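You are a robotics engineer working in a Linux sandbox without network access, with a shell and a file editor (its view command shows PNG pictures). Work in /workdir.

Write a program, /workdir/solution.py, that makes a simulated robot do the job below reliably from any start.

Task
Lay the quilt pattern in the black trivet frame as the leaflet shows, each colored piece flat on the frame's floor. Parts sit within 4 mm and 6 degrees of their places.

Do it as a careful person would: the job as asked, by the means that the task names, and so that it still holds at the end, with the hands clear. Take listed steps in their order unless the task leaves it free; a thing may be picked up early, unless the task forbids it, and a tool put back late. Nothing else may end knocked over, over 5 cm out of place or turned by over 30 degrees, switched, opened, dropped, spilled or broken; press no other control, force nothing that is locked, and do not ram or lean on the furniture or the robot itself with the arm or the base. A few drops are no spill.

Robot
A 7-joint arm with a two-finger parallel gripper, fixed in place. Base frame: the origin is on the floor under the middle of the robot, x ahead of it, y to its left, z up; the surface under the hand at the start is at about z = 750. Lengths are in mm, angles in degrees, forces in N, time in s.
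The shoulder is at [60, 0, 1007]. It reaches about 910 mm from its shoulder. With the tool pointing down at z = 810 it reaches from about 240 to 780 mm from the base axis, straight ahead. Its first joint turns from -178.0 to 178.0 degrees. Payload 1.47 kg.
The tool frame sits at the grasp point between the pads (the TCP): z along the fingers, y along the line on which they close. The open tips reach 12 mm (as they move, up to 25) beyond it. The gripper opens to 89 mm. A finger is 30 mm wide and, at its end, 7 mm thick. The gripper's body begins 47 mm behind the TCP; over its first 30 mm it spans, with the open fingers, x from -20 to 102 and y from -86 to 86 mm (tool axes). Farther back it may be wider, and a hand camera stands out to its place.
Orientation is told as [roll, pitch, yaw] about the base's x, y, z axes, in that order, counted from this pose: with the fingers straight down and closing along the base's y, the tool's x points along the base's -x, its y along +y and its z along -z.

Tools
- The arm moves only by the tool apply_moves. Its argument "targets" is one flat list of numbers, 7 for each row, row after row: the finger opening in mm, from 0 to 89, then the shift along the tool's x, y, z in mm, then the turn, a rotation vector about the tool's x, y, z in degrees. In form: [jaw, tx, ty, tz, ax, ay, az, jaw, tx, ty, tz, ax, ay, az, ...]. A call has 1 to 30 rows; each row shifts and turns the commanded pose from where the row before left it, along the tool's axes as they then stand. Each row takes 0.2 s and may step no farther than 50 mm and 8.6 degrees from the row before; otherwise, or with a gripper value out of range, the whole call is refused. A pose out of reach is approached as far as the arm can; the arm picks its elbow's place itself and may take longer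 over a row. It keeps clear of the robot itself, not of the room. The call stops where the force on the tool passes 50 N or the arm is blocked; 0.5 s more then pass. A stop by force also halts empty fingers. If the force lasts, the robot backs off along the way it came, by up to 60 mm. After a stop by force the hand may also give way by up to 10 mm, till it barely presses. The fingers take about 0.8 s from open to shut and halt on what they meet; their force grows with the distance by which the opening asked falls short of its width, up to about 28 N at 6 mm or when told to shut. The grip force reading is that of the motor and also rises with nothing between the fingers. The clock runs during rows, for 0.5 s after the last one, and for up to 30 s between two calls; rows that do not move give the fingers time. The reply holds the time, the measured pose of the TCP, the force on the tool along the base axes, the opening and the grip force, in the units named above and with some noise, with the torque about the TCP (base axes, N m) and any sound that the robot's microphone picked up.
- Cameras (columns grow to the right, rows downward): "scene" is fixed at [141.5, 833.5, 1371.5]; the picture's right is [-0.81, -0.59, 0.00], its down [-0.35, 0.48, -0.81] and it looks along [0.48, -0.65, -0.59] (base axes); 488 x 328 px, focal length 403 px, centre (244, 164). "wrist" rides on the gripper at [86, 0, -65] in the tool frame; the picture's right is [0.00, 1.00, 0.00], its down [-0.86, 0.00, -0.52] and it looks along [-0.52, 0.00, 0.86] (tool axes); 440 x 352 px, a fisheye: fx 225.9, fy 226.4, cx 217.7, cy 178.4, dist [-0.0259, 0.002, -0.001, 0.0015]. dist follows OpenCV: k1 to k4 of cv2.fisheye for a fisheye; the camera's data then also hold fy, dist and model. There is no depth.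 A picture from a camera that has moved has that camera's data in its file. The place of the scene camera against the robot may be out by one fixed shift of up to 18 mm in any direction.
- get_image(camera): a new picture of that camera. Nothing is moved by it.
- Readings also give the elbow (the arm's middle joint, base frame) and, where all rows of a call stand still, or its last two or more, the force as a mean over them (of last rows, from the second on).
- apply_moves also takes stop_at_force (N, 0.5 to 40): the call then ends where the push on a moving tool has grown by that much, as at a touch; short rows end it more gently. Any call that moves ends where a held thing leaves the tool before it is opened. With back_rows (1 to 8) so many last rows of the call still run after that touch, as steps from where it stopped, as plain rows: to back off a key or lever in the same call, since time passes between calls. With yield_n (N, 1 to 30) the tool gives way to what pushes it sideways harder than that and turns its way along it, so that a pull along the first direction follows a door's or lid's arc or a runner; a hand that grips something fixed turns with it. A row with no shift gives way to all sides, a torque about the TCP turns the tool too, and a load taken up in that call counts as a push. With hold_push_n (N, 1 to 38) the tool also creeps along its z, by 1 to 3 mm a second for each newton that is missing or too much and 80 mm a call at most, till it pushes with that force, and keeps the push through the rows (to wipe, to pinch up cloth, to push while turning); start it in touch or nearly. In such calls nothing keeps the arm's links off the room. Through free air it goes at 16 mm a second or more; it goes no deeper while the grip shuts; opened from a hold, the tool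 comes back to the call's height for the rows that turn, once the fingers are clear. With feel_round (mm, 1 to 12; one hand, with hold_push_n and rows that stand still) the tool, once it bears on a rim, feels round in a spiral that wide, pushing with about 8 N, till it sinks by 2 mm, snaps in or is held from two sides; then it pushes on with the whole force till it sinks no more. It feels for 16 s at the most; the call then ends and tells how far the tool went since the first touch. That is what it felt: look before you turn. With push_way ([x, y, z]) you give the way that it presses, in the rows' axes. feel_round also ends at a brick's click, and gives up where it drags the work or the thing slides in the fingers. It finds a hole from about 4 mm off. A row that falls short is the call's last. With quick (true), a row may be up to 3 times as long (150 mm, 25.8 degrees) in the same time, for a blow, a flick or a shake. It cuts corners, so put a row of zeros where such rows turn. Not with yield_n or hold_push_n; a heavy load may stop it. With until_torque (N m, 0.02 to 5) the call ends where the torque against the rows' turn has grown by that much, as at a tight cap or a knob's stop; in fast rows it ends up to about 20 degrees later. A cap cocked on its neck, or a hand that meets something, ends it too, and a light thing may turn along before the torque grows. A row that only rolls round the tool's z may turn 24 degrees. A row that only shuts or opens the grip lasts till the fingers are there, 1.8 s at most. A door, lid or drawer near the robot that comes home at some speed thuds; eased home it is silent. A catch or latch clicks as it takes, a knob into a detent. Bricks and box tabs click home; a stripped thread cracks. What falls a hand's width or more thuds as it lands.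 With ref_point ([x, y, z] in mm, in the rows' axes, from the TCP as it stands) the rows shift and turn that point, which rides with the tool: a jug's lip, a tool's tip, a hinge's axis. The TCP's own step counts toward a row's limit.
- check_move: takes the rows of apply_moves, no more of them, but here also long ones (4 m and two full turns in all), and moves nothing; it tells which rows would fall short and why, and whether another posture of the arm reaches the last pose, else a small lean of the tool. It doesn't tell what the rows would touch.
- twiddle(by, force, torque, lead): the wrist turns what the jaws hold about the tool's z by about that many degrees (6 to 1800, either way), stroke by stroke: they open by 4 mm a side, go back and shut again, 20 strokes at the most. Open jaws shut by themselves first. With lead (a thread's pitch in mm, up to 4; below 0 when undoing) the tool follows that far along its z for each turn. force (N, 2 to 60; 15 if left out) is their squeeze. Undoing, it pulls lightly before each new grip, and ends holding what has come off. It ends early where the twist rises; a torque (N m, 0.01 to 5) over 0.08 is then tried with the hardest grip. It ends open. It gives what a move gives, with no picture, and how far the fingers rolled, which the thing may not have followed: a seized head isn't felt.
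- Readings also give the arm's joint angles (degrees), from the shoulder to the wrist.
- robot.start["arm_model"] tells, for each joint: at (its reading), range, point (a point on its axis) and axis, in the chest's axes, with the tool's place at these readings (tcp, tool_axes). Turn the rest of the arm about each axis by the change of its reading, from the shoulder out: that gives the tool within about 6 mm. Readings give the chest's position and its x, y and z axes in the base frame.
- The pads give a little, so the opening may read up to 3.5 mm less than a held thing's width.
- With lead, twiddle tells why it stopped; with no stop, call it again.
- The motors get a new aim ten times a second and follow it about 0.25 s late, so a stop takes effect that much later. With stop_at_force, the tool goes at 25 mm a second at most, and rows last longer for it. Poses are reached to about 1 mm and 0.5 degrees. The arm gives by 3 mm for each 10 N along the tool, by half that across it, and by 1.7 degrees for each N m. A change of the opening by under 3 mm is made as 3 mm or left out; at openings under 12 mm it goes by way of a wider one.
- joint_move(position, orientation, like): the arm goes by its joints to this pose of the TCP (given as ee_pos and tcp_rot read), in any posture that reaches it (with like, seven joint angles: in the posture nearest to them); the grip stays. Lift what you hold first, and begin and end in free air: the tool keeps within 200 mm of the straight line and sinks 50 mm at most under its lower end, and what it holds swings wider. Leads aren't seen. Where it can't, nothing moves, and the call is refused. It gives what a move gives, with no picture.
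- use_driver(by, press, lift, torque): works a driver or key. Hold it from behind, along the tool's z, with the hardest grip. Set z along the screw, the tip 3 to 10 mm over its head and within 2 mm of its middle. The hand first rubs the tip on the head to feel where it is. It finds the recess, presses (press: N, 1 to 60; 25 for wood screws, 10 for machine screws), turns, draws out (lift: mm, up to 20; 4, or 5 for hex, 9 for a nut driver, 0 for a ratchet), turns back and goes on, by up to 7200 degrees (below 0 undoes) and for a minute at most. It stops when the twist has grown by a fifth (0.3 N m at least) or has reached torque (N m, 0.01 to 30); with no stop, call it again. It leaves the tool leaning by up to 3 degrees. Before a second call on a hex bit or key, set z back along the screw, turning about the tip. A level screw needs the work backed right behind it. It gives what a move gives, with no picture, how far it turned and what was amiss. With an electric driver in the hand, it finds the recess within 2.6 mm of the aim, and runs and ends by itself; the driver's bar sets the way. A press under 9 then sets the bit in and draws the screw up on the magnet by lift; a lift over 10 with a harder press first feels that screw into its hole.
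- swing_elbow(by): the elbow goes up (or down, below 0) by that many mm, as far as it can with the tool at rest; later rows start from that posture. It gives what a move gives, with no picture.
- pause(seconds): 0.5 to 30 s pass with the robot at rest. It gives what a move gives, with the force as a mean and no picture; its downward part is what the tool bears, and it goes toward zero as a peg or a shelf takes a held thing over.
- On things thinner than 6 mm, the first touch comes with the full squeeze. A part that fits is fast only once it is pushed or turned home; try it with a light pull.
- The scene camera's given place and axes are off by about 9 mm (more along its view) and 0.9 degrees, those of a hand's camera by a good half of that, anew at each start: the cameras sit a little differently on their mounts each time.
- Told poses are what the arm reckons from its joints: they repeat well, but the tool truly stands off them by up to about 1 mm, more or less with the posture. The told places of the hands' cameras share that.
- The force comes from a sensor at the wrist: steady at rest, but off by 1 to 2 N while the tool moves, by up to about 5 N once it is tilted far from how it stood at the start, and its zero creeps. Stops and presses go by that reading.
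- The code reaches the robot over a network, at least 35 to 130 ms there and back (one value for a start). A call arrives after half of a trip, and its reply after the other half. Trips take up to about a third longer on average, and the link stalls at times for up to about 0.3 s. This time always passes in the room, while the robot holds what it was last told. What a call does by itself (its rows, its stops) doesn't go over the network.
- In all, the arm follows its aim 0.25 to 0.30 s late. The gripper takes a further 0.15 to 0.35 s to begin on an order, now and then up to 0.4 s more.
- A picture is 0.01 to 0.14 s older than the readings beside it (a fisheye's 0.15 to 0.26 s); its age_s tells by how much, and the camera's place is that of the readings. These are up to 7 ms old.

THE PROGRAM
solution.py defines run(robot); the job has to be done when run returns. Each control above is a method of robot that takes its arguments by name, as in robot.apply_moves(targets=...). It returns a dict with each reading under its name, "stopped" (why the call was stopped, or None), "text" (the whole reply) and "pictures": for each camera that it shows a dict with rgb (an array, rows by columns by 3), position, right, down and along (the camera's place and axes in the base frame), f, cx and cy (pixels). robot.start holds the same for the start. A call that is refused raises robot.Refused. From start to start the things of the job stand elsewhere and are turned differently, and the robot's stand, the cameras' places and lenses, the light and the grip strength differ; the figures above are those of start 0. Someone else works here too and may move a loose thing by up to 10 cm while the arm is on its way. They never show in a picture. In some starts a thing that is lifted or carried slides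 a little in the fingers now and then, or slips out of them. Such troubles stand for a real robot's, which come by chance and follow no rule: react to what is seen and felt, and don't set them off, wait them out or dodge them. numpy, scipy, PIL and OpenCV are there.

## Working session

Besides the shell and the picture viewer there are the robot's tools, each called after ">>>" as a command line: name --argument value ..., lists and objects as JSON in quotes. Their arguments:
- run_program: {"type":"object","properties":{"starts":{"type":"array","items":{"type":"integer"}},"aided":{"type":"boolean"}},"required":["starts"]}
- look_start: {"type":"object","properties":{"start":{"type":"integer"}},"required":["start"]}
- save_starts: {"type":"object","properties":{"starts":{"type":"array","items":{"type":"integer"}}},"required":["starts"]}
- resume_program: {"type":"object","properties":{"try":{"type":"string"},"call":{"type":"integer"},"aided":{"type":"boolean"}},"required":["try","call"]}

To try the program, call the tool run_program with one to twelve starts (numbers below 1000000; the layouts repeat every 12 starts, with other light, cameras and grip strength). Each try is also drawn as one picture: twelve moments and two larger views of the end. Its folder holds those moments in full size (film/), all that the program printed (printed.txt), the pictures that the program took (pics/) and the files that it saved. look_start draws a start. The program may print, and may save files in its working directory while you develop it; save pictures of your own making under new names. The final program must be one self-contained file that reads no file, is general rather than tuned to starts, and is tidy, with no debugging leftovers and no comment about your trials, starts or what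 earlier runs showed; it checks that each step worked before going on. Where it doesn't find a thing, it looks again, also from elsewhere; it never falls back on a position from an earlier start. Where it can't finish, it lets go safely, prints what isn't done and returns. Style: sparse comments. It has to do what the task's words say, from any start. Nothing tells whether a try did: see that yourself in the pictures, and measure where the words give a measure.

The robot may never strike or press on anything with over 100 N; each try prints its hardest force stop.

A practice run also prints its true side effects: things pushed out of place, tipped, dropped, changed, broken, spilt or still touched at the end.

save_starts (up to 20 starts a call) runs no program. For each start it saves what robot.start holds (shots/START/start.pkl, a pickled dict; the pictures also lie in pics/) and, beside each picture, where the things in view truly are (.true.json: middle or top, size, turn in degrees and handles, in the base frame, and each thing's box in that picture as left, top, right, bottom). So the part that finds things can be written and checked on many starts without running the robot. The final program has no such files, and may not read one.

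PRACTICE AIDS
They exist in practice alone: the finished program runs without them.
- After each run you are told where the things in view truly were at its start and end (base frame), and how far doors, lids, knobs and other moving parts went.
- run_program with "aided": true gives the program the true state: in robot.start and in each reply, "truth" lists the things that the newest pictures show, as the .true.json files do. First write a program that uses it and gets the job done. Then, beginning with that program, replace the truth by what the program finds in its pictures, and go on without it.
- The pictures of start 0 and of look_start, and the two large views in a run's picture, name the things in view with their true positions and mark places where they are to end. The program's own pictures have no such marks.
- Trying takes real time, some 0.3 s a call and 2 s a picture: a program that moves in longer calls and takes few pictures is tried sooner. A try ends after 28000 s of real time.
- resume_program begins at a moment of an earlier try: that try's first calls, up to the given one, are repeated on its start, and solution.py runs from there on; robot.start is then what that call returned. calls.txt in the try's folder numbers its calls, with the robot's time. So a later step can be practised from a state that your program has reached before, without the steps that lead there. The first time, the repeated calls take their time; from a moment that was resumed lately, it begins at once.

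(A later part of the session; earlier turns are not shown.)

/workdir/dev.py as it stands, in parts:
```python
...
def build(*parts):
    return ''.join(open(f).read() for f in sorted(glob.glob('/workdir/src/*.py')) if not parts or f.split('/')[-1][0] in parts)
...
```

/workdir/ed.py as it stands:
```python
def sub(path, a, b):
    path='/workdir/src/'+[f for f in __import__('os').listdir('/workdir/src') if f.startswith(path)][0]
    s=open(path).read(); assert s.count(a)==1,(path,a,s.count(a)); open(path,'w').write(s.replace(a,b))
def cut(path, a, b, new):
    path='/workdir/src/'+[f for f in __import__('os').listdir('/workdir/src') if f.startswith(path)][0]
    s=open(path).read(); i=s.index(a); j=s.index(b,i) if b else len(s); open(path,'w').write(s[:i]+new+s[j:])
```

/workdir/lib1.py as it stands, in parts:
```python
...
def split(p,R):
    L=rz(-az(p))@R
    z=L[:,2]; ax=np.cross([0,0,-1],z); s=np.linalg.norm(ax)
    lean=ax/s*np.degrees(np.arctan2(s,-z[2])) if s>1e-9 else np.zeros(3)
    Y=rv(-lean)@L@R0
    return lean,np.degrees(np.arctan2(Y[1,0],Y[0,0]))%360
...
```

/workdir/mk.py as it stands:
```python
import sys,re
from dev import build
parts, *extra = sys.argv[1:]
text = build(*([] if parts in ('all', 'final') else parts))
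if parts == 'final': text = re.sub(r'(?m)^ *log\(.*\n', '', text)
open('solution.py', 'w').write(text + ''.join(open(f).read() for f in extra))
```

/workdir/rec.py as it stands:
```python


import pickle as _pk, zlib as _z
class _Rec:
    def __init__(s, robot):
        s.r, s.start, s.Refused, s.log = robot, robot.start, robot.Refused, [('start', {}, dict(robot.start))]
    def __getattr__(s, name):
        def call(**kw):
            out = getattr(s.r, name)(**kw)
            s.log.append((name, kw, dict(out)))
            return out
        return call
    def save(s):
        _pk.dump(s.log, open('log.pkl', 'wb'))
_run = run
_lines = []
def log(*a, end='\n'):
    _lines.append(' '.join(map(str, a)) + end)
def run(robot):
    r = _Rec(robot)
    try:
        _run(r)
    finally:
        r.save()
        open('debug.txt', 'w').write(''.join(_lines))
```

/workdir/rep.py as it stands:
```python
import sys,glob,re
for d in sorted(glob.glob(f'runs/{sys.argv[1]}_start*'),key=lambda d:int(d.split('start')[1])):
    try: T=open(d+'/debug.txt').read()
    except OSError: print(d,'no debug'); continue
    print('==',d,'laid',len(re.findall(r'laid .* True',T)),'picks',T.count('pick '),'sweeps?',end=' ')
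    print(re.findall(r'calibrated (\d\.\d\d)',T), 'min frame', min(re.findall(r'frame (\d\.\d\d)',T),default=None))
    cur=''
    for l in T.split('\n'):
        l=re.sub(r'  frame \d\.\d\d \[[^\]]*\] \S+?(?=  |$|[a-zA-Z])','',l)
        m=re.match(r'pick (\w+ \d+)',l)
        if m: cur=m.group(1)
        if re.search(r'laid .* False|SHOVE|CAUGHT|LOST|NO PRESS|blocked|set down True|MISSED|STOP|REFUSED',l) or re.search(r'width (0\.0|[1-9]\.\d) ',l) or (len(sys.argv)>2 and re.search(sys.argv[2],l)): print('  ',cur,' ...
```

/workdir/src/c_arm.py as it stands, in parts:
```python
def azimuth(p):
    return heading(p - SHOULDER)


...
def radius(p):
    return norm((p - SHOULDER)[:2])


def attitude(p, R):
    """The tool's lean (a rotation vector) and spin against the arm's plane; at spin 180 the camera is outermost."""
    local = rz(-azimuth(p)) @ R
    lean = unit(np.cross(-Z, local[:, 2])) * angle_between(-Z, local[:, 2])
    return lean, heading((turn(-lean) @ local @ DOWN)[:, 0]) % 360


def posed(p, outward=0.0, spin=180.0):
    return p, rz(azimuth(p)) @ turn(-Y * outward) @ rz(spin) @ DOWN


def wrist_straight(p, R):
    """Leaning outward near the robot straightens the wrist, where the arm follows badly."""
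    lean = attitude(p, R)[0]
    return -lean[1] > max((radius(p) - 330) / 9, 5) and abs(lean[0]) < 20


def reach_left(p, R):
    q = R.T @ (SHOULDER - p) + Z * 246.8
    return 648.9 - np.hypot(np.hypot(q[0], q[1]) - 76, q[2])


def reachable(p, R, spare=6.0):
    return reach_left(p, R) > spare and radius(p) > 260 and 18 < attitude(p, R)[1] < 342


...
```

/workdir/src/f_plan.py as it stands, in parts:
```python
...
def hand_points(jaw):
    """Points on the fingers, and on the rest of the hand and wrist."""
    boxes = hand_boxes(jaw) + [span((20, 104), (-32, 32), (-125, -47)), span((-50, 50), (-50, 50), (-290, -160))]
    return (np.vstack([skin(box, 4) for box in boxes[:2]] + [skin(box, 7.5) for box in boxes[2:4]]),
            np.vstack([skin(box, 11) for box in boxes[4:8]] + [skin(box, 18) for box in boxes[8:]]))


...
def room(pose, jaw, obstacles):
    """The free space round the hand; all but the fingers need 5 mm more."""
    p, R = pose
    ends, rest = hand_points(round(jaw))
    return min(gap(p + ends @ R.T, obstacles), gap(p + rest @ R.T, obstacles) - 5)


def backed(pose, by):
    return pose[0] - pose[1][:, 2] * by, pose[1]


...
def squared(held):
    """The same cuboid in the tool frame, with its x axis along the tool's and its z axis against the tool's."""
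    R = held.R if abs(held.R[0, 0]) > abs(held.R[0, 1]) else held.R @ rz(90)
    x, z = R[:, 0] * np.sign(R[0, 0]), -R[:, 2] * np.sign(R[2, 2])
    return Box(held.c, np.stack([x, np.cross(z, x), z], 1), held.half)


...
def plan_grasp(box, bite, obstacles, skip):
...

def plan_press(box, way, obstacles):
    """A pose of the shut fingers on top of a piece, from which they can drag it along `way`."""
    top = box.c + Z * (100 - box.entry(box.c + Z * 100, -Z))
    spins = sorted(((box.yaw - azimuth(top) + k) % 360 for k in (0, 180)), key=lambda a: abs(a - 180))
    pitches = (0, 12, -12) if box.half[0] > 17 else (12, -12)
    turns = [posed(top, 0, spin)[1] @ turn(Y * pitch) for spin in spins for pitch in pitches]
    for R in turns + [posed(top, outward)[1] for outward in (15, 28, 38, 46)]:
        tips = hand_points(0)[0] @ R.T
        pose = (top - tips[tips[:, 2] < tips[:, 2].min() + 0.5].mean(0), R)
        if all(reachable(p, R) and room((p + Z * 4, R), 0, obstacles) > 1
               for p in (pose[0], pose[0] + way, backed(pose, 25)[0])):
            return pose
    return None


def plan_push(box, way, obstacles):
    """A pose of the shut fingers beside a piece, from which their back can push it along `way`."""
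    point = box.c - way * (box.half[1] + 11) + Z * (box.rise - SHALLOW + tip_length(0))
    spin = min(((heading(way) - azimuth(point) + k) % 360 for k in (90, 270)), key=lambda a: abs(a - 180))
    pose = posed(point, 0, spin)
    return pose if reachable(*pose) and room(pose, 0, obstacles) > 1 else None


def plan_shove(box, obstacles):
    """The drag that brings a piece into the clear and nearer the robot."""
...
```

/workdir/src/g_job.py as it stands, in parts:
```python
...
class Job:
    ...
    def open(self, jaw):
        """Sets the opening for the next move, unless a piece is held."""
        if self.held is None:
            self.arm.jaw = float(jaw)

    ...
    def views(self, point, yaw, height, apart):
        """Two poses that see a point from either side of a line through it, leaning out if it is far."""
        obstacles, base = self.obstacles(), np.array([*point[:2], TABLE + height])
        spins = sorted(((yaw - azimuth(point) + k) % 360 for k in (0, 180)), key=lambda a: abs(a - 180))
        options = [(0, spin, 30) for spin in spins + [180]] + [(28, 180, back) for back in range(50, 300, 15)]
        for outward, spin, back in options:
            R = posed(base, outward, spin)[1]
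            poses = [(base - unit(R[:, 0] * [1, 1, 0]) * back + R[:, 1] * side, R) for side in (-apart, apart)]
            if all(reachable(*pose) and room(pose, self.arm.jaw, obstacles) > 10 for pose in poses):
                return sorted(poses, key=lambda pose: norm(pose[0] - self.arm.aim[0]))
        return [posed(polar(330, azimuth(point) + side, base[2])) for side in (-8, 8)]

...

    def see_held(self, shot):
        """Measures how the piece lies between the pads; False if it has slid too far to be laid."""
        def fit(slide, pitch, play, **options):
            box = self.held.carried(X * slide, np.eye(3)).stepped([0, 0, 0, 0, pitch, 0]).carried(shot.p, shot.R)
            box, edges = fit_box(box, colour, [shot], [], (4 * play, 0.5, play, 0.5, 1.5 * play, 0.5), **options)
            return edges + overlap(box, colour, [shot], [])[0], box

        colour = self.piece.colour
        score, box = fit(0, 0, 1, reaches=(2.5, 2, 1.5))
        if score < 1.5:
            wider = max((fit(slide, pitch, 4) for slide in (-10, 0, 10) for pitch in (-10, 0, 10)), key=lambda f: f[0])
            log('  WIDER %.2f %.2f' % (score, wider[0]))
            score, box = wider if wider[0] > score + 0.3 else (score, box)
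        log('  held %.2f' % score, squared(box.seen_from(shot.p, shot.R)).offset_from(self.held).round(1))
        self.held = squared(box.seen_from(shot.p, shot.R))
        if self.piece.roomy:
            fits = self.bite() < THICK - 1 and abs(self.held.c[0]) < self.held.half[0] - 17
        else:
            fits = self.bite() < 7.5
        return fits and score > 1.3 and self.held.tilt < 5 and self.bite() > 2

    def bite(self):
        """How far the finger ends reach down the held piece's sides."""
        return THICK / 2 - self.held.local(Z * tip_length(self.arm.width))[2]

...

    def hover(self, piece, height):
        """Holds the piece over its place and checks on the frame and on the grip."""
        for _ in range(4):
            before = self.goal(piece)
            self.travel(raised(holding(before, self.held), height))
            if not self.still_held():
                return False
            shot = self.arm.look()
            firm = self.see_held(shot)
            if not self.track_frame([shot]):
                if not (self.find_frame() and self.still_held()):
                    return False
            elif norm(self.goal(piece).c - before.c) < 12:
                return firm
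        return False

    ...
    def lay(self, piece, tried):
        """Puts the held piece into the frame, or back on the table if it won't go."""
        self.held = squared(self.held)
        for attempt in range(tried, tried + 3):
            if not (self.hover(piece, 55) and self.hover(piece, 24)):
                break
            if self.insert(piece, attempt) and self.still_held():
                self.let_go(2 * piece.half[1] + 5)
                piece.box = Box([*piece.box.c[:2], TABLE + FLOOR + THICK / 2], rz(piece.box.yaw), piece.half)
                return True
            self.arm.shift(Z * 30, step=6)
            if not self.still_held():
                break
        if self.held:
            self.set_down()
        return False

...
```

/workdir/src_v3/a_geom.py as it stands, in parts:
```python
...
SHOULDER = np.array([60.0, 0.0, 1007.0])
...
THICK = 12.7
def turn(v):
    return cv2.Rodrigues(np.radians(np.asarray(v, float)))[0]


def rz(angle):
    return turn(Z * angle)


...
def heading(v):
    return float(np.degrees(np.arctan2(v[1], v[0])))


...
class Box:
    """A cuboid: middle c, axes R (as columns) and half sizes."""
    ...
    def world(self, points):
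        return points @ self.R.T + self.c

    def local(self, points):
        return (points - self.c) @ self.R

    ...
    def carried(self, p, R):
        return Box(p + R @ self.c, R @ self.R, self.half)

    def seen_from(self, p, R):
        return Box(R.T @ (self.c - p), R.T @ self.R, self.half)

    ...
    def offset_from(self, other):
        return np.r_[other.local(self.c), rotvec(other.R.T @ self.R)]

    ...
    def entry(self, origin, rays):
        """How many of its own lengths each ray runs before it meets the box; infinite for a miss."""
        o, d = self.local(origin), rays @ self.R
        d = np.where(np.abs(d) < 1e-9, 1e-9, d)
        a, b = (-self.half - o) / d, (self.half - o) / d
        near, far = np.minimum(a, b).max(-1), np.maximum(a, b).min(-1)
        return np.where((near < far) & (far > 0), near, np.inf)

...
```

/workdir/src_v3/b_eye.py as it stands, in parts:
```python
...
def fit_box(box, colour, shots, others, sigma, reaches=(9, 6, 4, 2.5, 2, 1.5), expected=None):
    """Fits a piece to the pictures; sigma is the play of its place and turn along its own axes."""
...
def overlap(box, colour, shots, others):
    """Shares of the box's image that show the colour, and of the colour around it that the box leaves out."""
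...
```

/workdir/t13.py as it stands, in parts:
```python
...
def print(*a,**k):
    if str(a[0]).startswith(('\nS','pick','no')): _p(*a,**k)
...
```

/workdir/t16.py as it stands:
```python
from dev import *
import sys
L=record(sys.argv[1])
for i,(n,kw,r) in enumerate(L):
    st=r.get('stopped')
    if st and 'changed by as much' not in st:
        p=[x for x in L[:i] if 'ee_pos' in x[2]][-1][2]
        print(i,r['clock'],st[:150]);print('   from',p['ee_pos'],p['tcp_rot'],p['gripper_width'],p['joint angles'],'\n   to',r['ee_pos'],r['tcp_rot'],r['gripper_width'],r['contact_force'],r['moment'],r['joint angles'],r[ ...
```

```bash
cd /workdir && grep -n -B3 -A4 "LOST" runs/021_start11/debug.txt | cut -c1-170; python3 t16.py 021_start11 | cut -c1-260;  grep -n -B2 -A9 "held 1.78 \[ 2.6\|held 1.47 \[-3.6\|held 1.43 \[-2.4\|held 1.70 \[ 1.   0.   0.5" runs/0{16,17,21}_start*/debug.txt | cut -c6-170 | grep -v "True \[ *-\?[0-9].*\] \["
```

```text
30-   see purple 136 mm piece 1.63 (array([ 531.8, -140.9,  764.3]), 91, 0) [1.18, 1.63]
31-pick purple 136 mm piece true True True lean [ 0. -0.  0.] 107 jaw 30 fill 1.00 0.00
32-  width 15.7 True 17.8 err [-0.1  0.  -0.8] [-0.1, 0.0, -0.2] held [-0.  -0.  25.3]
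33:  LOST at [527. -36. 832.] 155.1
34-   see purple 136 mm piece 1.91 (array([503.6, -88.6, 764.3]), 106, 0) [1.91]
35-   see purple 136 mm piece 1.80 (array([503.6, -88.5, 764.3]), 106, 0) [1.8, 1.79]
36-pick purple 136 mm piece true True True lean [-0. -0.  0.] 117 jaw 30 fill 1.00 0.00
37-  width 15.7 True 18.1 err [ 0.1 -0.1  0.1] [0.3, -0.1, -0.2] held [-0.1  0.  22.7]
--
59-   see orange 120 mm piece 1.69 (array([552.6, 342.6, 764.3]), 90, 0) [1.69, 1.69]
60-pick orange 120 mm piece true True True lean [-0.  0.  0.] 235 jaw 30 fill 1.00 0.00
61-  width 15.7 True 17.9 err [-0.5  0.3  0.3] [0.3, 0.0, -0.3] held [-0.3  0.  22.9]
62:  LOST at [552. 343. 825.] 279.0
63-   see orange 120 mm piece 1.79 (array([552.3, 342.6, 764.3]), 89, 0) [1.79]
64-   see orange 120 mm piece 1.88 (array([552.6, 342.6, 764.3]), 89, 0) [1.88, 1.88]
65-pick orange 120 mm piece true True True lean [-0. -0.  0.] 234 jaw 23 fill 1.00 0.00
66-  width 15.7 True 17.9 err [-0.2 -0.1  0.1] [0.2, 0.1, -0.1] held [ 0.2  0.  26.1]
--
184-   see teal 56 mm piece 1.74 (array([627.4, 524.3, 760.6]), 130, 7) [1.74, 1.72]
185-pick teal 56 mm piece true False False lean [ -8. -25.   0.] 179 jaw 70 fill 1.00 0.00
186-  width 56.0 True 17.9 err [0.3 0.3 1.3] [0.8, 0.3, 1.6] held [-11.8   0.   20.4]
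187:  LOST at [358. 296. 821.] 875.8
188-   see teal 56 mm piece 1.92 (array([392.6, 326.3, 756.3]), 62, 0) [1.92]
189-   see teal 56 mm piece 1.86 (array([392.7, 326.7, 756.3]), 62, 0) [1.86, 1.86]
190-pick teal 56 mm piece true True True lean [-0. -0.  0.] 197 jaw 30 fill 1.00 0.00
191-  width 15.7 True 18.0 err [-0.3 -0.4 -0. ] [1.0, 0.3, -0.2] held [ 0.5  0.  22.6]
108 154.0 stopped in row 4: the held thing left the tool; the commanded pose is now the measured one
   from [531.8, -141.1, 825.7] [0.2, 0.0, 90.9] 15.7 [6.2, 17.2, -23.6, 121.9, 9.9, 42.9, 65.4] 
   to [527.5, -36.6, 831.6] [0.1, 0.3, 115.6] 13.2 [-0.2, -0.1, 0.2] [0.01, -0.02, 0.0] [12.6, 11.7, -17.2, 127.4, 4.7, 41.5, 56.6] [169.1, 7.9, 1284.0] {}
[[ 13.8  -27.97   0.82  -1.58   0.05  -0.    -6.55]
 [ 13.8  -27.88  -2.37  -1.57   0.05  -0.    -6.65]
 [ 13.8  -27.42  -5.59  -1.57   0.05  -0.    -6.74]] 13
215 278.0 stopped in row 2: the held thing left the tool; the commanded pose is now the measured one
   from [552.1, 342.9, 787.2] [0.1, 0.1, -90.5] 15.7 [23.7, 38.0, 13.3, 95.3, -10.9, 47.9, -47.8] 
   to [552.5, 343.1, 795.5] [0.2, 0.1, -90.5] 13.2 [0.7, 0.1, 0.0] [-0.01, 0.06, 0.0] [23.6, 37.1, 13.5, 95.2, -10.8, 48.7, -47.9] [254.0, 97.9, 1209.9] {}
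[[13.8  -0.01 -0.01 -4.    0.    0.    0.  ]
 [13.8  -0.01 -0.01 -4.    0.    0.    0.  ]] 2
710 874.8 stopped in row 18: the held thing left the tool; the commanded pose is now the measured one
   from [626.4, 526.7, 824.8] [7.4, 25.7, -136.5] 56.0 [42.9, 54.7, 2.0, 67.7, -16.9, 33.0, 14.0] 
   to [357.6, 295.9, 820.7] [-0.1, 28.2, 135.1] 54.0 [0.8, 0.1, -0.4] [-0.05, 0.08, -0.05] [83.3, 10.4, -27.2, 134.1, -32.1, 47.1, 125.4] [95.0, 94.9, 1287.0] {}
[[ 53.8  -17.79   0.11  -8.36  -1.15  -1.33   4.53]
 [ 53.8  -17.9    1.69  -7.93  -1.26  -1.22   4.53]
 [ 53.8  -17.87   3.27  -7.5   -1.36  -1.1    4.53]] 18
016_start0/debug.txt-215-  held 1.58 [-0.3 -0.  -0.3 -0.  -0.7 -0. ]
016_start0/debug.txt-216-  frame 0.73 [-0.4  0.2] -0.73  WIDER 1.50 1.78
016_start0/debug.txt:217:  held 1.78 [ 2.6  0.   2.2 -0.  -5.3 -0. ]
016_start0/debug.txt-218-  frame 0.74 [0.6 0.1] 0.6  set down False [370.  83. 781.] [0.1 0.3 2.9] [-0.6, -0.7, 0.6] [-6.5, -2.7, 21.9, 154.2, 1.8, 34.3, -0.9]
016_start0/debug.txt-219-   see yellow 24 mm piece 1.71 (array([366.4,  83.1, 756.4]), 13, 0) [1.71, 1.7]
016_start0/debug.txt-220-pick yellow 24 mm piece true True True lean [-0.  0.  0.] 178 jaw 30 fill 1.00 0.00
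016_start0/debug.txt-221-  width 15.6 err [ 0.3  0.3 -0.4] [-0.3, -0.6, 0.1] held [-0.2  0.  26.7]
016_start0/debug.txt-222-  held 1.64 [-0.5 -0.  -0.2 -0.  -0.6 -0. ]
016_start0/debug.txt-223-  frame 0.77 [-1.   0.2] 0.01  held 1.66 [ 0.1 -0.  -0.  -0.  -0.4 -0. ]

017_start6/debug.txt-247-  width 23.4 err [-0.2  0.2 -0.3] [1.1, 0.2, -0.7] held [ 0.1  0.  26.7]
017_start6/debug.txt-248-  WIDER 1.10 1.47
017_start6/debug.txt:249:  held 1.47 [-3.6 -0.  -3.5 -0.   3.5 -0. ]
017_start6/debug.txt-250-  frame 0.79 [-0.3  0. ] 0.11  set down False [344. 255. 787.] [-0.1 -0.7 -3. ] [1.0, -0.3, 1.1] [74.1, 3.7, -31.4, 150.1, 4.3, 23.8, -3.2]
017_start6/debug.txt-251-   see red 24 mm piece 1.72 (array([344.2, 255.5, 756.4]), 42, 0) [1.72, 1.72]
017_start6/debug.txt-252-pick red 24 mm piece true True True lean [-0.  0.  0.] 181 jaw 38 fill 0.99 0.00
017_start6/debug.txt-253-  width 23.4 err [ 0.4 -0.  -0.4] [1.3, 0.4, -0.9] held [-0.4 -0.  26.6]
017_start6/debug.txt-254-  WIDER 1.24 1.43
017_start6/debug.txt-255-  held 1.24 [-0.7 -0.  -0.5  0.   0.2  0. ]
017_start6/debug.txt-256-  frame 0.75 [ 0.3 -0.2] -0.0  set down False [340. 227. 783.] [ 0.3  0.4 -0.1] [1.2, 0.4, -0.4] [71.3, 1.3, -32.0, 151.8, 1.2, 26.5, -0.8]
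017_start6/debug.txt-257-   see red 24 mm piece 1.72 (array([340.4, 227.1, 756.4]), 39, 0) [1.72, 1.72]
017_start6/debug.txt-258-pick red 24 mm piece true True True lean [-0.  0.  0.] 180 jaw 38 fill 0.98 0.00
017_start6/debug.txt-259-  width 23.4 err [ 0.4 -0.3  0.3] [1.1, 0.1, -1.1] held [-0.1 -0.  27.3]
017_start6/debug.txt-260-  WIDER 1.09 1.43
017_start6/debug.txt:261:  held 1.43 [-2.4 -0.  -2.8  0.   3.2  0. ]
017_start6/debug.txt-262-  frame 0.81 [-0.2 -0. ] -0.01  set down False [340. 227. 787.] [ 0.2 -0.1 -2.2] [1.2, 0.2, -0.6] [69.6, -0.3, -30.6, 154.2, -0.9, 22.8, 0.6
017_start6/debug.txt-263-   see red 24 mm piece 1.69 (array([341.9, 228.4, 756.4]), 130, 0) [1.69, 1.68]
017_start6/debug.txt-264-pick red 24 mm piece true True True lean [-0.  0.  0.] 91 jaw 38 fill 0.98 0.00
017_start6/debug.txt-265-  width 23.4 err [-0.1  0.5 -0.2] [1.4, 0.3, -0.7] held [ 0.5  0.  26.8]
017_start6/debug.txt-266-  WIDER 1.31 1.40
017_start6/debug.txt-267-  held 1.31 [-0.2 -0.  -0.5  0.   0.   0. ]
017_start6/debug.txt-268-  frame 0.82 [0.  0.5] -0.1  WIDER 1.33 1.39
017_start6/debug.txt-269-  held 1.33 [ 0.1 -0.  -0.1  0.   0.7  0. ]

021_start7/debug.txt-260-  width 23.7 True 18.8 err [ 0.1  0.1 -0.2] [-0.2, 0.2, -0.3] held [-0.2 -0.  25.8]
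021_start7/debug.txt-261-  WIDER 1.36 1.70
021_start7/debug.txt:262:  held 1.70 [ 1.   0.   0.5  0.  -4.9  0. ]
021_start7/debug.txt-263-  frame 0.78 [1.4 0.1] -0.23  held 1.81 [0. 0. 0. 0. 0. 0.]
```

```bash
cd /workdir && python3 - <<'E'
import re,glob
import numpy as np
for d in sorted(glob.glob('runs/0[12][167]_start*/debug.txt')):
    T=open(d).read()
    if 'laid' not in T: continue
    z=[float(m.group(1).split()[2]) for m in re.finditer(r'-18\. +-2\. +0\. *\] \w+ \[([^\]]*)\]',T)]
    x=[float(m.group(1).split()[0]) for m in re.finditer(r'-18\. +-2\. +0\. *\] \w+ \[([^\]]*)\]',T)]
    print(d[5:16],'z',np.array(z).tolist(),'\n            x',x)
E
grep -h "push" runs/021_start{7,11}/debug.txt | grep -o "push.*" | cut -c1-80; grep -h "laid" runs/021_start*/debug.txt | grep -o "open .* top [-0-9.]*" | awk '{print $2}' | sort -n | tail -5
```

```text
011_start0/ z [] 
            x []
016_start0/ z [0.5, 1.0, 0.8, 1.0, 0.4, 0.3, 1.4, 0.9, 0.4, 0.3, 0.6, 0.4, 0.6, -0.9] 
            x [-1.6, 0.2, 0.9, -0.3, 0.8, 1.0, 0.2, 0.4, 1.1, 1.0, 1.4, 1.2, 1.9, -0.0]
016_start1/ z [-0.1, -0.8, 0.3, 0.2, 0.1, 0.1, 0.3, 0.2, 0.1, -0.1, 0.4, -0.5, 1.5, -0.1] 
            x [-0.1, 0.0, 0.3, 0.7, 0.8, 1.2, 0.7, 1.3, 1.2, 0.5, 1.3, 2.2, 1.5, 1.3]
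017_start2/ z [0.3, -0.3, 0.4, 0.2, 0.0, 0.4, -0.2, 0.2, 0.3, -0.3, 0.2, 0.8, 0.1, -0.2] 
            x [2.0, 0.6, 0.5, 0.2, 0.9, 0.8, 0.8, 0.5, 1.6, 1.5, 1.2, 0.9, 1.9, 1.6]
017_start3/ z [0.8, 0.0, 0.3, 0.9, 0.8, 0.7, 0.6, 0.3, 0.3, -0.5, 0.3, 0.6, 0.4, -0.2] 
            x [0.6, 0.2, 0.3, 0.6, 0.6, 1.7, 1.3, 1.2, 1.1, 1.0, 1.4, 0.2, 2.2, 1.3]
017_start4/ z [1.3, -0.1, 0.4, 0.4, 0.2, 0.3, 0.4, 0.5, 0.4, 0.1, 0.4, 0.0, -0.1, -0.6] 
            x [-1.8, 0.8, 0.8, 0.6, 0.7, 0.7, 1.1, 1.0, 1.2, 0.8, 1.2, 1.4, 2.0, 1.2]
017_start5/ z [0.1, 0.4, 1.0, 0.7, 0.7, 0.8, 1.0, 0.9, 0.3, -0.2, -0.2, -0.2, 0.5, -0.2] 
            x [1.6, 0.7, 0.9, 0.4, 0.5, 1.4, 1.2, 0.9, 1.1, 1.0, 1.3, 1.8, 1.4, 1.2]
017_start6/ z [-0.1, 0.0, 0.4, -0.0, 0.2, 0.6, 0.4, 0.5, 0.1, -0.3, 0.4, 0.2, 0.9, -0.5] 
            x [-0.7, 0.9, 0.9, -0.1, 1.1, 1.3, 0.2, 0.2, 1.3, 1.1, 1.1, 1.4, 1.2, 1.5]
021_start10 z [-0.0, -0.4, 0.6, 0.6, 0.3, -0.0, 0.8] 
            x [0.7, 0.8, 1.2, -0.1, 0.5, 1.2, 1.7]
021_start11 z [0.4, 0.1, 0.5, 0.6, 0.1, -0.0, 0.5, 0.5, 0.3, 0.0, -0.1, 0.1, -0.1, 0.7] 
            x [-0.2, 0.4, 0.8, 0.1, 1.1, 0.9, 0.9, 0.9, 1.5, 0.7, 1.0, 1.0, 2.0, 1.3]
021_start7/ z [-0.0, -0.2, -0.2, -0.1, -0.5, -0.1, 0.1, 0.3, -0.0, -0.3, 0.0, 1.8, -0.2, -0.4] 
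            x [-0.6, 0.3, 0.4, 0.6, 1.1, 1.4, 0.8, 1.3, 1.7, 1.1, 1.1, 1.0, 2.2, 1.7]
021_start8/ z [0.9, 0.1, 0.5, 0.9, 0.2, -0.2, 0.7, 0.4, -0.1, -0.4, 0.3, 0.2, -0.1, -0.5] 
            x [1.9, 0.5, 1.2, 0.8, 0.6, 1.5, 1.4, 0.1, 1.3, 2.2, 1.3, 1.5, 1.6, 2.0]
021_start9/ z [0.4, 0.3, 0.2, -0.1, 0.5, 0.0, 0.4, 0.1, 0.1, -0.0, 0.2, -0.0, 0.2, 0.1] 
            x [2.0, 0.7, 0.0, -0.5, 1.4, 0.7, 0.5, 1.2, 2.0, 1.3, 1.3, 1.7, 2.0, 1.3]
push 18.6 of 17.9 [-0.4  0.3  0.6] [-0.4, -0.1, 0.0] None
push 18.9 of 18.0 [ 0.6 -0.3  0.3] [0.2, -1.4, 0.4] None
push 19.1 of 18.4 [ 0.4 -0.2  0.3] [1.4, 0.1, 0.6] None
push 18.7 of 17.9 [-0.  -0.3 -0.1] [0.3, 1.4, 0.6] None
push 18.6 of 17.4 [ 0.2 -0.1  0.2] [-2.6, 0.0, 0.8] None
push 18.9 of 17.8 [-0.2 -0.3  0.2] [0.1, 0.1, 0.2] None
push 19.1 of 18.3 [ 0.2 -0.6 -0.1] [0.7, 0.4, 0.3] None
push 18.5 of 17.7 [-0.7 -0.3 -0. ] [-0.2, 0.7, 0.1] None
push 18.9 of 17.8 [ 0.3 -0.  -0.2] [-0.7, 0.2, 0.1] None
push 19.7 of 18.8 [ 0.  -0.4  0.3] [-0.1, -0.4, 0.3] None
push 18.5 of 18.1 [ 0.2 -0.1  0.4] [-0.4, 0.1, 0.3] None
push 19.3 of 18.0 [-0.3  0.  -0. ] [0.1, 0.1, 0.2] None
push 19.8 of 18.4 [ 0.1 -0.4  0.1] [0.0, -0.1, 0.3] None
push 19.7 of 18.2 [ 0.3  0.4 -0.3] [-0.1, -0.7, 0.4] None
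push 3.6 of 2.3 [0.2 0.6 0.1] [0.1, 0.3, -0.1] None
push 17.7 of 17.1 [0.  0.3 0.4] [-1.0, -0.1, -0.3] None
push 18.5 of 17.8 [-0.1 -0.5 -0.3] [0.2, -0.5, -0.2] None
push 18.7 of 17.9 [-0.1  0.6 -0.2] [2.3, -1.5, 0.0] None
push 18.7 of 18.1 [0.3 0.  0.5] [0.6, 1.3, 0.0] None
push 19.3 of 18.2 [-0.4 -0.5  0.3] [-1.6, -0.3, 1.0] None
push 18.7 of 17.7 [ 0.2 -0.1  0.2] [0.7, -1.0, 0.0] None
push 19.7 of 18.6 [-0.5 -0.1  0.5] [2.2, 0.5, -0.4] None
push 19.8 of 19.1 [0.1 0.3 0.1] [0.9, 0.9, -0.1] None
push 18.9 of 17.8 [-0.   0.  -0.6] [1.3, 0.3, 0.0] None
push 18.5 of 17.1 [-0.5 -0.3 -0.8] [1.1, -0.2, -0.1] None
push 19.1 of 17.8 [ 0.5  0.4 -0.5] [1.0, 0.4, -0.4] None
push 19.2 of 17.8 [0.  0.2 0.6] [1.2, 0.3, 0.0] None
push 18.5 of 17.4 [-0.2  0.   0.8] [0.9, 0.2, -0.5] None
push 19.6 of 18.1 [-0.1  0.  -0.4] [1.3, -0.6, -0.2] None
push 4.3 of 2.7 [-0.7  0.1 -0.3] [1.6, -0.1, -0.3] None
0.4
0.4
0.5
0.5
0.6
```

```bash
cd /workdir && cat > p.py <<'E'
from ed import *
cut('g', '    def see_held(self, shot):', '    def bite(self):', '''    def see_held(self, shot):
        """Measures how the piece lies between the pads; False if it isn't seen about where it was taken."""
        colour, expected = self.piece.colour, self.held.carried(shot.p, shot.R)
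        box, edges = fit_box(expected, colour, [shot], [], (4, 0.5, 1, 0.5, 1.5, 0.5), (2.5, 2, 1.5))
        log('  held %.2f %.2f' % (edges, overlap(box, colour, [shot], [])[0]), box.offset_from(expected).round(1))
        if edges < 0.45 or overlap(box, colour, [shot], [])[0] < 0.25:
            return False
        self.held = squared(box.seen_from(shot.p, shot.R))
        return True

    def held_well(self):
        """Whether the grip leaves the fingers room when the piece goes in."""
        if self.piece.roomy:
            fits = self.bite() < THICK - 1 and abs(self.held.c[0]) < self.held.half[0] - 17
        else:
            fits = self.bite() < 7.5
        return fits and self.held.tilt < 5

''')
sub('g', 'def hover(self, piece, height):', 'def hover(self, piece, height, strict):')
sub('g', 'firm = self.see_held(shot)', 'firm = (self.see_held(shot) or not strict) and self.held_well()')
sub('g', 'if not (self.hover(piece, 55) and self.hover(piece, 24)):', 'if not all(self.hover(piece, height, tried < 2) for height in (55, 24)):')
cut('f', 'def plan_press(', 'def plan_push(', '''def plan_press(box, way, obstacles):
    """A pose of the shut fingers on top of a piece, from which they can drag it along `way`.

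    They press on its middle if they can, and on its nearest corner at the end of the arm's reach.
    """
    nearest = np.sign(box.local(SHOULDER)) * (box.half - 4)
    for share, spare in ((0, 6), (0.6, 6), (1, 6), (1, 3), (1, 0.5)):
        above = box.world(nearest * share) + Z * 100
        top = above - Z * box.entry(above, -Z)
        pitches = (0, 12, -12) if box.half[0] > 17 else (12, -12)
        turns = [posed(top, 0, spin)[1] @ turn(Y * pitch) for spin in spins(top, box.yaw) for pitch in pitches]
        for R in turns + [posed(top, outward)[1] for outward in (15, 28, 38, 46, 52, 57, 61)]:
            tips = hand_points(0)[0] @ R.T
            pose = (top - tips[tips[:, 2] < tips[:, 2].min() + 0.5].mean(0), R)
            if all(reachable(p, R, spare) and room((p + Z * 4, R), 0, obstacles) > 1
                   for p in (pose[0], pose[0] + way, backed(pose, 25)[0])):
                return pose
    return None


''')
sub('f', '''    spin = min(((heading(way) - azimuth(point) + k) % 360 for k in (90, 270)), key=lambda a: abs(a - 180))
    pose = posed(point, 0, spin)
''', '''    pose = posed(point, 0, spins(point, heading(way) + 90)[0])
''')
sub('c', 'def wrist_straight(', '''def spins(p, yaw):
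    """The two spins that set the tool's x along a heading, the one farther from the last joint's stop first."""
    return sorted(((yaw - azimuth(p) + k) % 360 for k in (0, 180)), key=lambda a: abs(a - 180))


def wrist_straight(''')
sub('g', '''        spins = sorted(((yaw - azimuth(point) + k) % 360 for k in (0, 180)), key=lambda a: abs(a - 180))
        options = [(0, spin, 30) for spin in spins + [180]] +''', '''        options = [(0, spin, 30) for spin in spins(point, yaw) + [180]] +''')
E
python3 p.py && cat > t23.py <<'E'
from dev import *
exec(build())
log=lambda *a,**k:None
for c,yaw,h in (((799,557,756.35),68,44),((780,545,756.35),68,44),((760,520,756.35),125,20),((790,540,756.35),35,12)):
    b=Box(c,rz(yaw),[h,8,6.35]); way=plan_shove(b,[]); pose=plan_press(b,way,[])
    print(c,round(radius(b.c)),way,pose and (pose[0],attitude(*pose),reach_left(*pose),b.local(pose[0]+pose[1]@[-15,0,24.6]),b.local(pose[0]+pose[1]@[15,0,24.6])), plan_grasp(b,9,[],0) is not None)
E
python3 t23.py
```

```text
(799, 557, 756.35) 925 [-35.46 -27.7    0.  ] (array([770.21, 514.1 , 788.68]), (array([ -0., -57.,   0.]), 180.0), np.float64(3.406343607734698), array([-40.  ,   4.  ,   6.35]), array([-26.16,  -4.68,  31.51])) False
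(780, 545, 756.35) 903 [-35.46 -27.7    0.  ] (array([760.62, 517.62, 789.67]), (array([ -0., -52.,   0.]), 180.0), np.float64(6.7444221957021), array([-24.  ,   2.4 ,   6.35]), array([-8.26, -7.26, 29.99])) False
(760, 520, 756.35) 872 [-36.86 -25.81   0.  ] (array([754.16, 515.66, 790.58]), (array([ -0., -46.,   0.]), 180.0), np.float64(6.715269283008297), array([0.  , 0.  , 6.35]), array([  0.58, -20.83,  27.93])) False
(790, 540, 756.35) 908 [-36.86 -25.81   0.  ] None False
```

```bash
cd /workdir && python3 mk.py all rec.py && cp -r src src_v4
```

```text
(no output)
```

>>> run_program --starts '[9,10]'

```text
start 9: the program ran to its end; ended at 606 s after 501 calls; force stops 0; side effects: none; picture: runs/022_start9/film.png
truly, at the start (base frame, mm): trivet frame middle [622.0, 83.0, 756.0], turned -170.0 degrees; square inlay block middle [708.0, -238.0, 764.0], turned -164.0 degrees; short inlay log middle [517.0, 235.0, 763.0], turned -53.0 degrees; long inlay log middle [655.0, -142.0, 764.0], turned -19.0 degrees; short inlay log middle [545.0, 332.0, 764.0], turned -25.0 degrees; long inlay log middle [617.0, 483.0, 761.0], turned 109.0 degrees; short inlay log middle [539.0, -178.0, 764.0], turned -103.0 degrees; long inlay log middle [648.0, 266.0, 764.0], turned -94.0 degrees; short inlay log middle [693.0, 283.0, 764.0], turned 91.0 degrees; long inlay log middle [699.0, -286.0, 764.0], turned 12.0 degrees; short inlay log middle [524.0, 380.0, 764.0], turned 6.0 degrees; long inlay log middle [655.0, 387.0, 764.0], turned -94.0 degrees; short inlay log middle [747.0, 283.0, 764.0], turned -94.0 degrees; long inlay log middle [761.0, -114.0, 764.0], turned 97.0 degrees; short inlay log middle [601.0, 300.0, 764.0], turned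 -94.0 degrees; long inlay log middle [567.0, -349.0, 762.0], turned -166.0 degrees
truly, at the end (base frame, mm): trivet frame middle [622.0, 83.0, 756.0], turned -170.0 degrees; square inlay block middle [708.0, -238.0, 764.0], turned -164.0 degrees; short inlay log middle [517.0, 235.0, 763.0], turned -53.0 degrees; long inlay log middle [655.0, -142.0, 764.0], turned -19.0 degrees; short inlay log middle [545.0, 332.0, 764.0], turned -25.0 degrees; long inlay log middle [617.0, 483.0, 761.0], turned 109.0 degrees; short inlay log middle [539.0, -178.0, 764.0], turned -103.0 degrees; long inlay log middle [648.0, 266.0, 764.0], turned -94.0 degrees; short inlay log middle [693.0, 283.0, 764.0], turned 91.0 degrees; long inlay log middle [699.0, -286.0, 764.0], turned 12.0 degrees; short inlay log middle [524.0, 380.0, 764.0], turned 6.0 degrees; long inlay log middle [655.0, 387.0, 764.0], turned -94.0 degrees; short inlay log middle [606.0, 134.0, 762.0], turned -170.0 degrees; long inlay log middle [674.0, 92.0, 762.0], turned 100.0 degrees; short inlay log middle [634.0, 16.0, 762.0], turned -170.0 degrees; long inlay log middle [556.0, 64.0, 762.0], turned 100.0 degrees
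Not laid: green 104 mm piece, cream 104 mm piece, cream 88 mm piece, blue 88 mm piece, blue 72 mm piece, pink 72 mm piece, pink 56 mm piece, teal 56 mm piece, teal 40 mm piece, yellow 40 mm piece, yellow 24 mm piece, red 24 mm piece

start 10: the program ran to its end; ended at 1284 s after 1068 calls; force stops 0; side effects: none; picture: runs/022_start10/film.png
truly, at the start (base frame, mm): trivet frame middle [578.0, 91.0, 756.0], turned -108.0 degrees; square inlay block middle [503.0, -290.0, 764.0], turned -85.0 degrees; short inlay log middle [486.0, 280.0, 764.0], turned 6.0 degrees; long inlay log middle [723.0, -101.0, 764.0], turned 20.0 degrees; short inlay log middle [744.0, 385.0, 761.0], turned -20.0 degrees; long inlay log middle [505.0, 536.0, 756.0], turned -165.0 degrees; short inlay log middle [662.0, -205.0, 764.0], turned 4.0 degrees; long inlay log middle [594.0, 343.0, 764.0], turned 112.0 degrees; short inlay log middle [655.0, 256.0, 764.0], turned 117.0 degrees; long inlay log middle [713.0, -287.0, 764.0], turned -56.0 degrees; short inlay log middle [723.0, 535.0, 761.0], turned -110.0 degrees; long inlay log middle [602.0, 451.0, 764.0], turned 102.0 degrees; short inlay log middle [699.0, 335.0, 764.0], turned -90.0 degrees; long inlay log middle [486.0, -93.0, 764.0], turned -88.0 degrees; short inlay log middle [552.0, 343.0, 764.0], turned -90.0 degrees; long inlay log middle [587.0, -290.0, 764.0], turned -142.0 degrees
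truly, at the end (base frame, mm): trivet frame middle [578.0, 91.0, 756.0], turned -108.0 degrees; square inlay block middle [579.0, 92.0, 762.0], turned 72.0 degrees; short inlay log middle [572.0, 69.0, 762.0], turned -18.0 degrees; long inlay log middle [556.0, 86.0, 762.0], turned -108.0 degrees; short inlay log middle [576.0, 114.0, 762.0], turned -18.0 degrees; long inlay log middle [598.0, 86.0, 762.0], turned -108.0 degrees; short inlay log middle [565.0, 55.0, 764.0], turned -18.0 degrees; long inlay log middle [540.0, 94.0, 762.0], turned 72.0 degrees; short inlay log middle [582.0, 129.0, 762.0], turned 162.0 degrees; long inlay log middle [613.0, 79.0, 762.0], turned 72.0 degrees; short inlay log middle [561.0, 42.0, 762.0], turned 162.0 degrees; long inlay log middle [525.0, 100.0, 762.0], turned 72.0 degrees; short inlay log middle [587.0, 144.0, 762.0], turned -18.0 degrees; long inlay log middle [628.0, 75.0, 762.0], turned 72.0 degrees; short inlay log middle [556.0, 26.0, 762.0], turned 162.0 degrees; long inlay log middle [510.0, 105.0, 762.0], turned -108.0 degrees
The quilt is laid.
```

```bash
cd /workdir; python3 rep.py 022; grep -n "laid green 120" runs/022_start9/debug.txt | head -1 | cut -d: -f1 | xargs -I{} sh -c 'tail -n +{} runs/022_start9/debug.txt' | cut -c1-190 | head -70; python3 t16.py 022_start9 | cut -c1-220
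```

```text
== runs/022_start9 laid 5 picks 8 sweeps? ['0.94'] min frame 0.81
   purple 152 | laid purple 152 mm piece False score 1.65 along 0.6 across 1.6 twist 0.2 open 1.8 top -0.4 t 169.8
   green 104 | laid green 104 mm piece False score 1.58 along -9.9 across -0.1 twist -0.1 open -0.0 top -0.2 t 493.0
== runs/022_start10 laid 17 picks 22 sweeps? ['0.86'] min frame 0.54
   red 24 | CAUGHT going in [-2.2 -2.5 13.8] stopped in row 4: the force on the tool changed by as much as was asked; the commanded pose now l
   red 24 | CAUGHT going in [-2.3 -2.1 16.3] stopped in row 4: the force on the tool changed by as much as was asked; the commanded pose now l
   red 24 | CAUGHT going in [-1.9 -1.1 13.3] stopped in row 4: the force on the tool changed by as much as was asked; the commanded pose now l
   red 24 | CAUGHT going in [-2.7 -2.  15.3] stopped in row 4: the force on the tool changed by as much as was asked; the commanded pose now l
   red 24 | CAUGHT going in [-2.7 -2.3 11.7] stopped in row 4: the force on the tool changed by as much as was asked; the commanded pose now l
  frame 0.93 [-0.1 -0.3] 0.09  laid green 120 mm piece True score 1.65 along 0.3 across 0.3 twist -0.3 open 0.6 top -0.2 t 411.4
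   see green 104 mm piece 1.58 (array([747.4, 283.6, 764.3]), 86, 0) [1.58, 1.52]
pick green 104 mm piece true False False lean [14. -6.  0.] 245 jaw 30 fill 0.99 0.00
  width 15.7 True 17.5 err [-0.4 -0.4 -0.5] [0.2, 0.3, 0.0] held [ 6.6  0.  27. ]
  set down False [402. 167. 781.] [-0.1 -0.7  0.3] [0.0, 0.0, -0.2] [30.7, 6.3, 0.3, 145.0, -27.3, 33.8, 120.3]
   see green 104 mm piece 1.87 (array([406.8, 154. , 756.4]), 114, 0) [1.87, 1.87]
pick green 104 mm piece true True True lean [ 0.  0. -0.] 90 jaw 30 fill 1.00 0.00
  width 15.7 True 17.6 err [-0.1 -0.4  0.1] [0.1, -0.3, 0.1] held [-0.4 -0.  22.7]
  held 0.84 1.00 [ 0.2  0.   0.2 -0.   0.2  0. ]
  frame 0.93 [ 0.2 -0.1] -0.08  held 0.79 0.99 [ 0.2 -0.   0.2 -0.  -0.1 -0. ]
  frame 0.82 [ 0.1 -0.1] 0.04      [  1.2 -18.    9.4   1. ] True [  1.  -18.6   9.3] [ 0.1 -0.  -0.5]
      [  2.  -18.    9.4   1. ] True [  0.9 -18.5   9.3] [ 0.1 -0.1 -0.4]
      [  2.8 -18.    9.4   1. ] True [  1.3 -18.6   9.1] [ 3.  -0.2  0.4]
      [  2.2 -18.    8.7   0. ] True [  1.1 -18.5   8.7] [ 1.3  0.1 -0.4]
      [  1.7 -18.   -2.    0. ] False [  1.1 -18.8  -0.3] [ 0.5 -0.3  0.1]
  push 19.6 of 18.7 [0.2 0.4 0.1] [0.8, -1.0, -0.3] None
  press [-0.1  0.2 -0.2] [-1.3, -0.1, 4.2] way [-0.7  3.9  0. ] -> [ 0.7 -1.1 -0.2] [-0.5, -2.6, 4.4]
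  frame 0.82 [-0.3  0.3] 0.14  laid green 104 mm piece False score 1.58 along -9.9 across -0.1 twist -0.1 open -0.0 top -0.2 t 493.0
  frame 0.83 [ 0.1 -0.2] -0.17   see green 104 mm piece 1.05 None []
  frame 0.82 [0.2 0.5] 0.03   see green 104 mm piece 1.05 None []
  frame 0.84 [-0.2  0.3] 0.09   see green 104 mm piece 1.05 None []
  frame 0.87 [-0.1 -0.1] 0.03   see green 104 mm piece 1.05 None []
  frame 0.88 [-0.1  0. ] -0.04   see green 104 mm piece 1.05 None []
  frame 0.83 [ 0.4 -0.8] -0.13   see green 104 mm piece 1.05 None []
```

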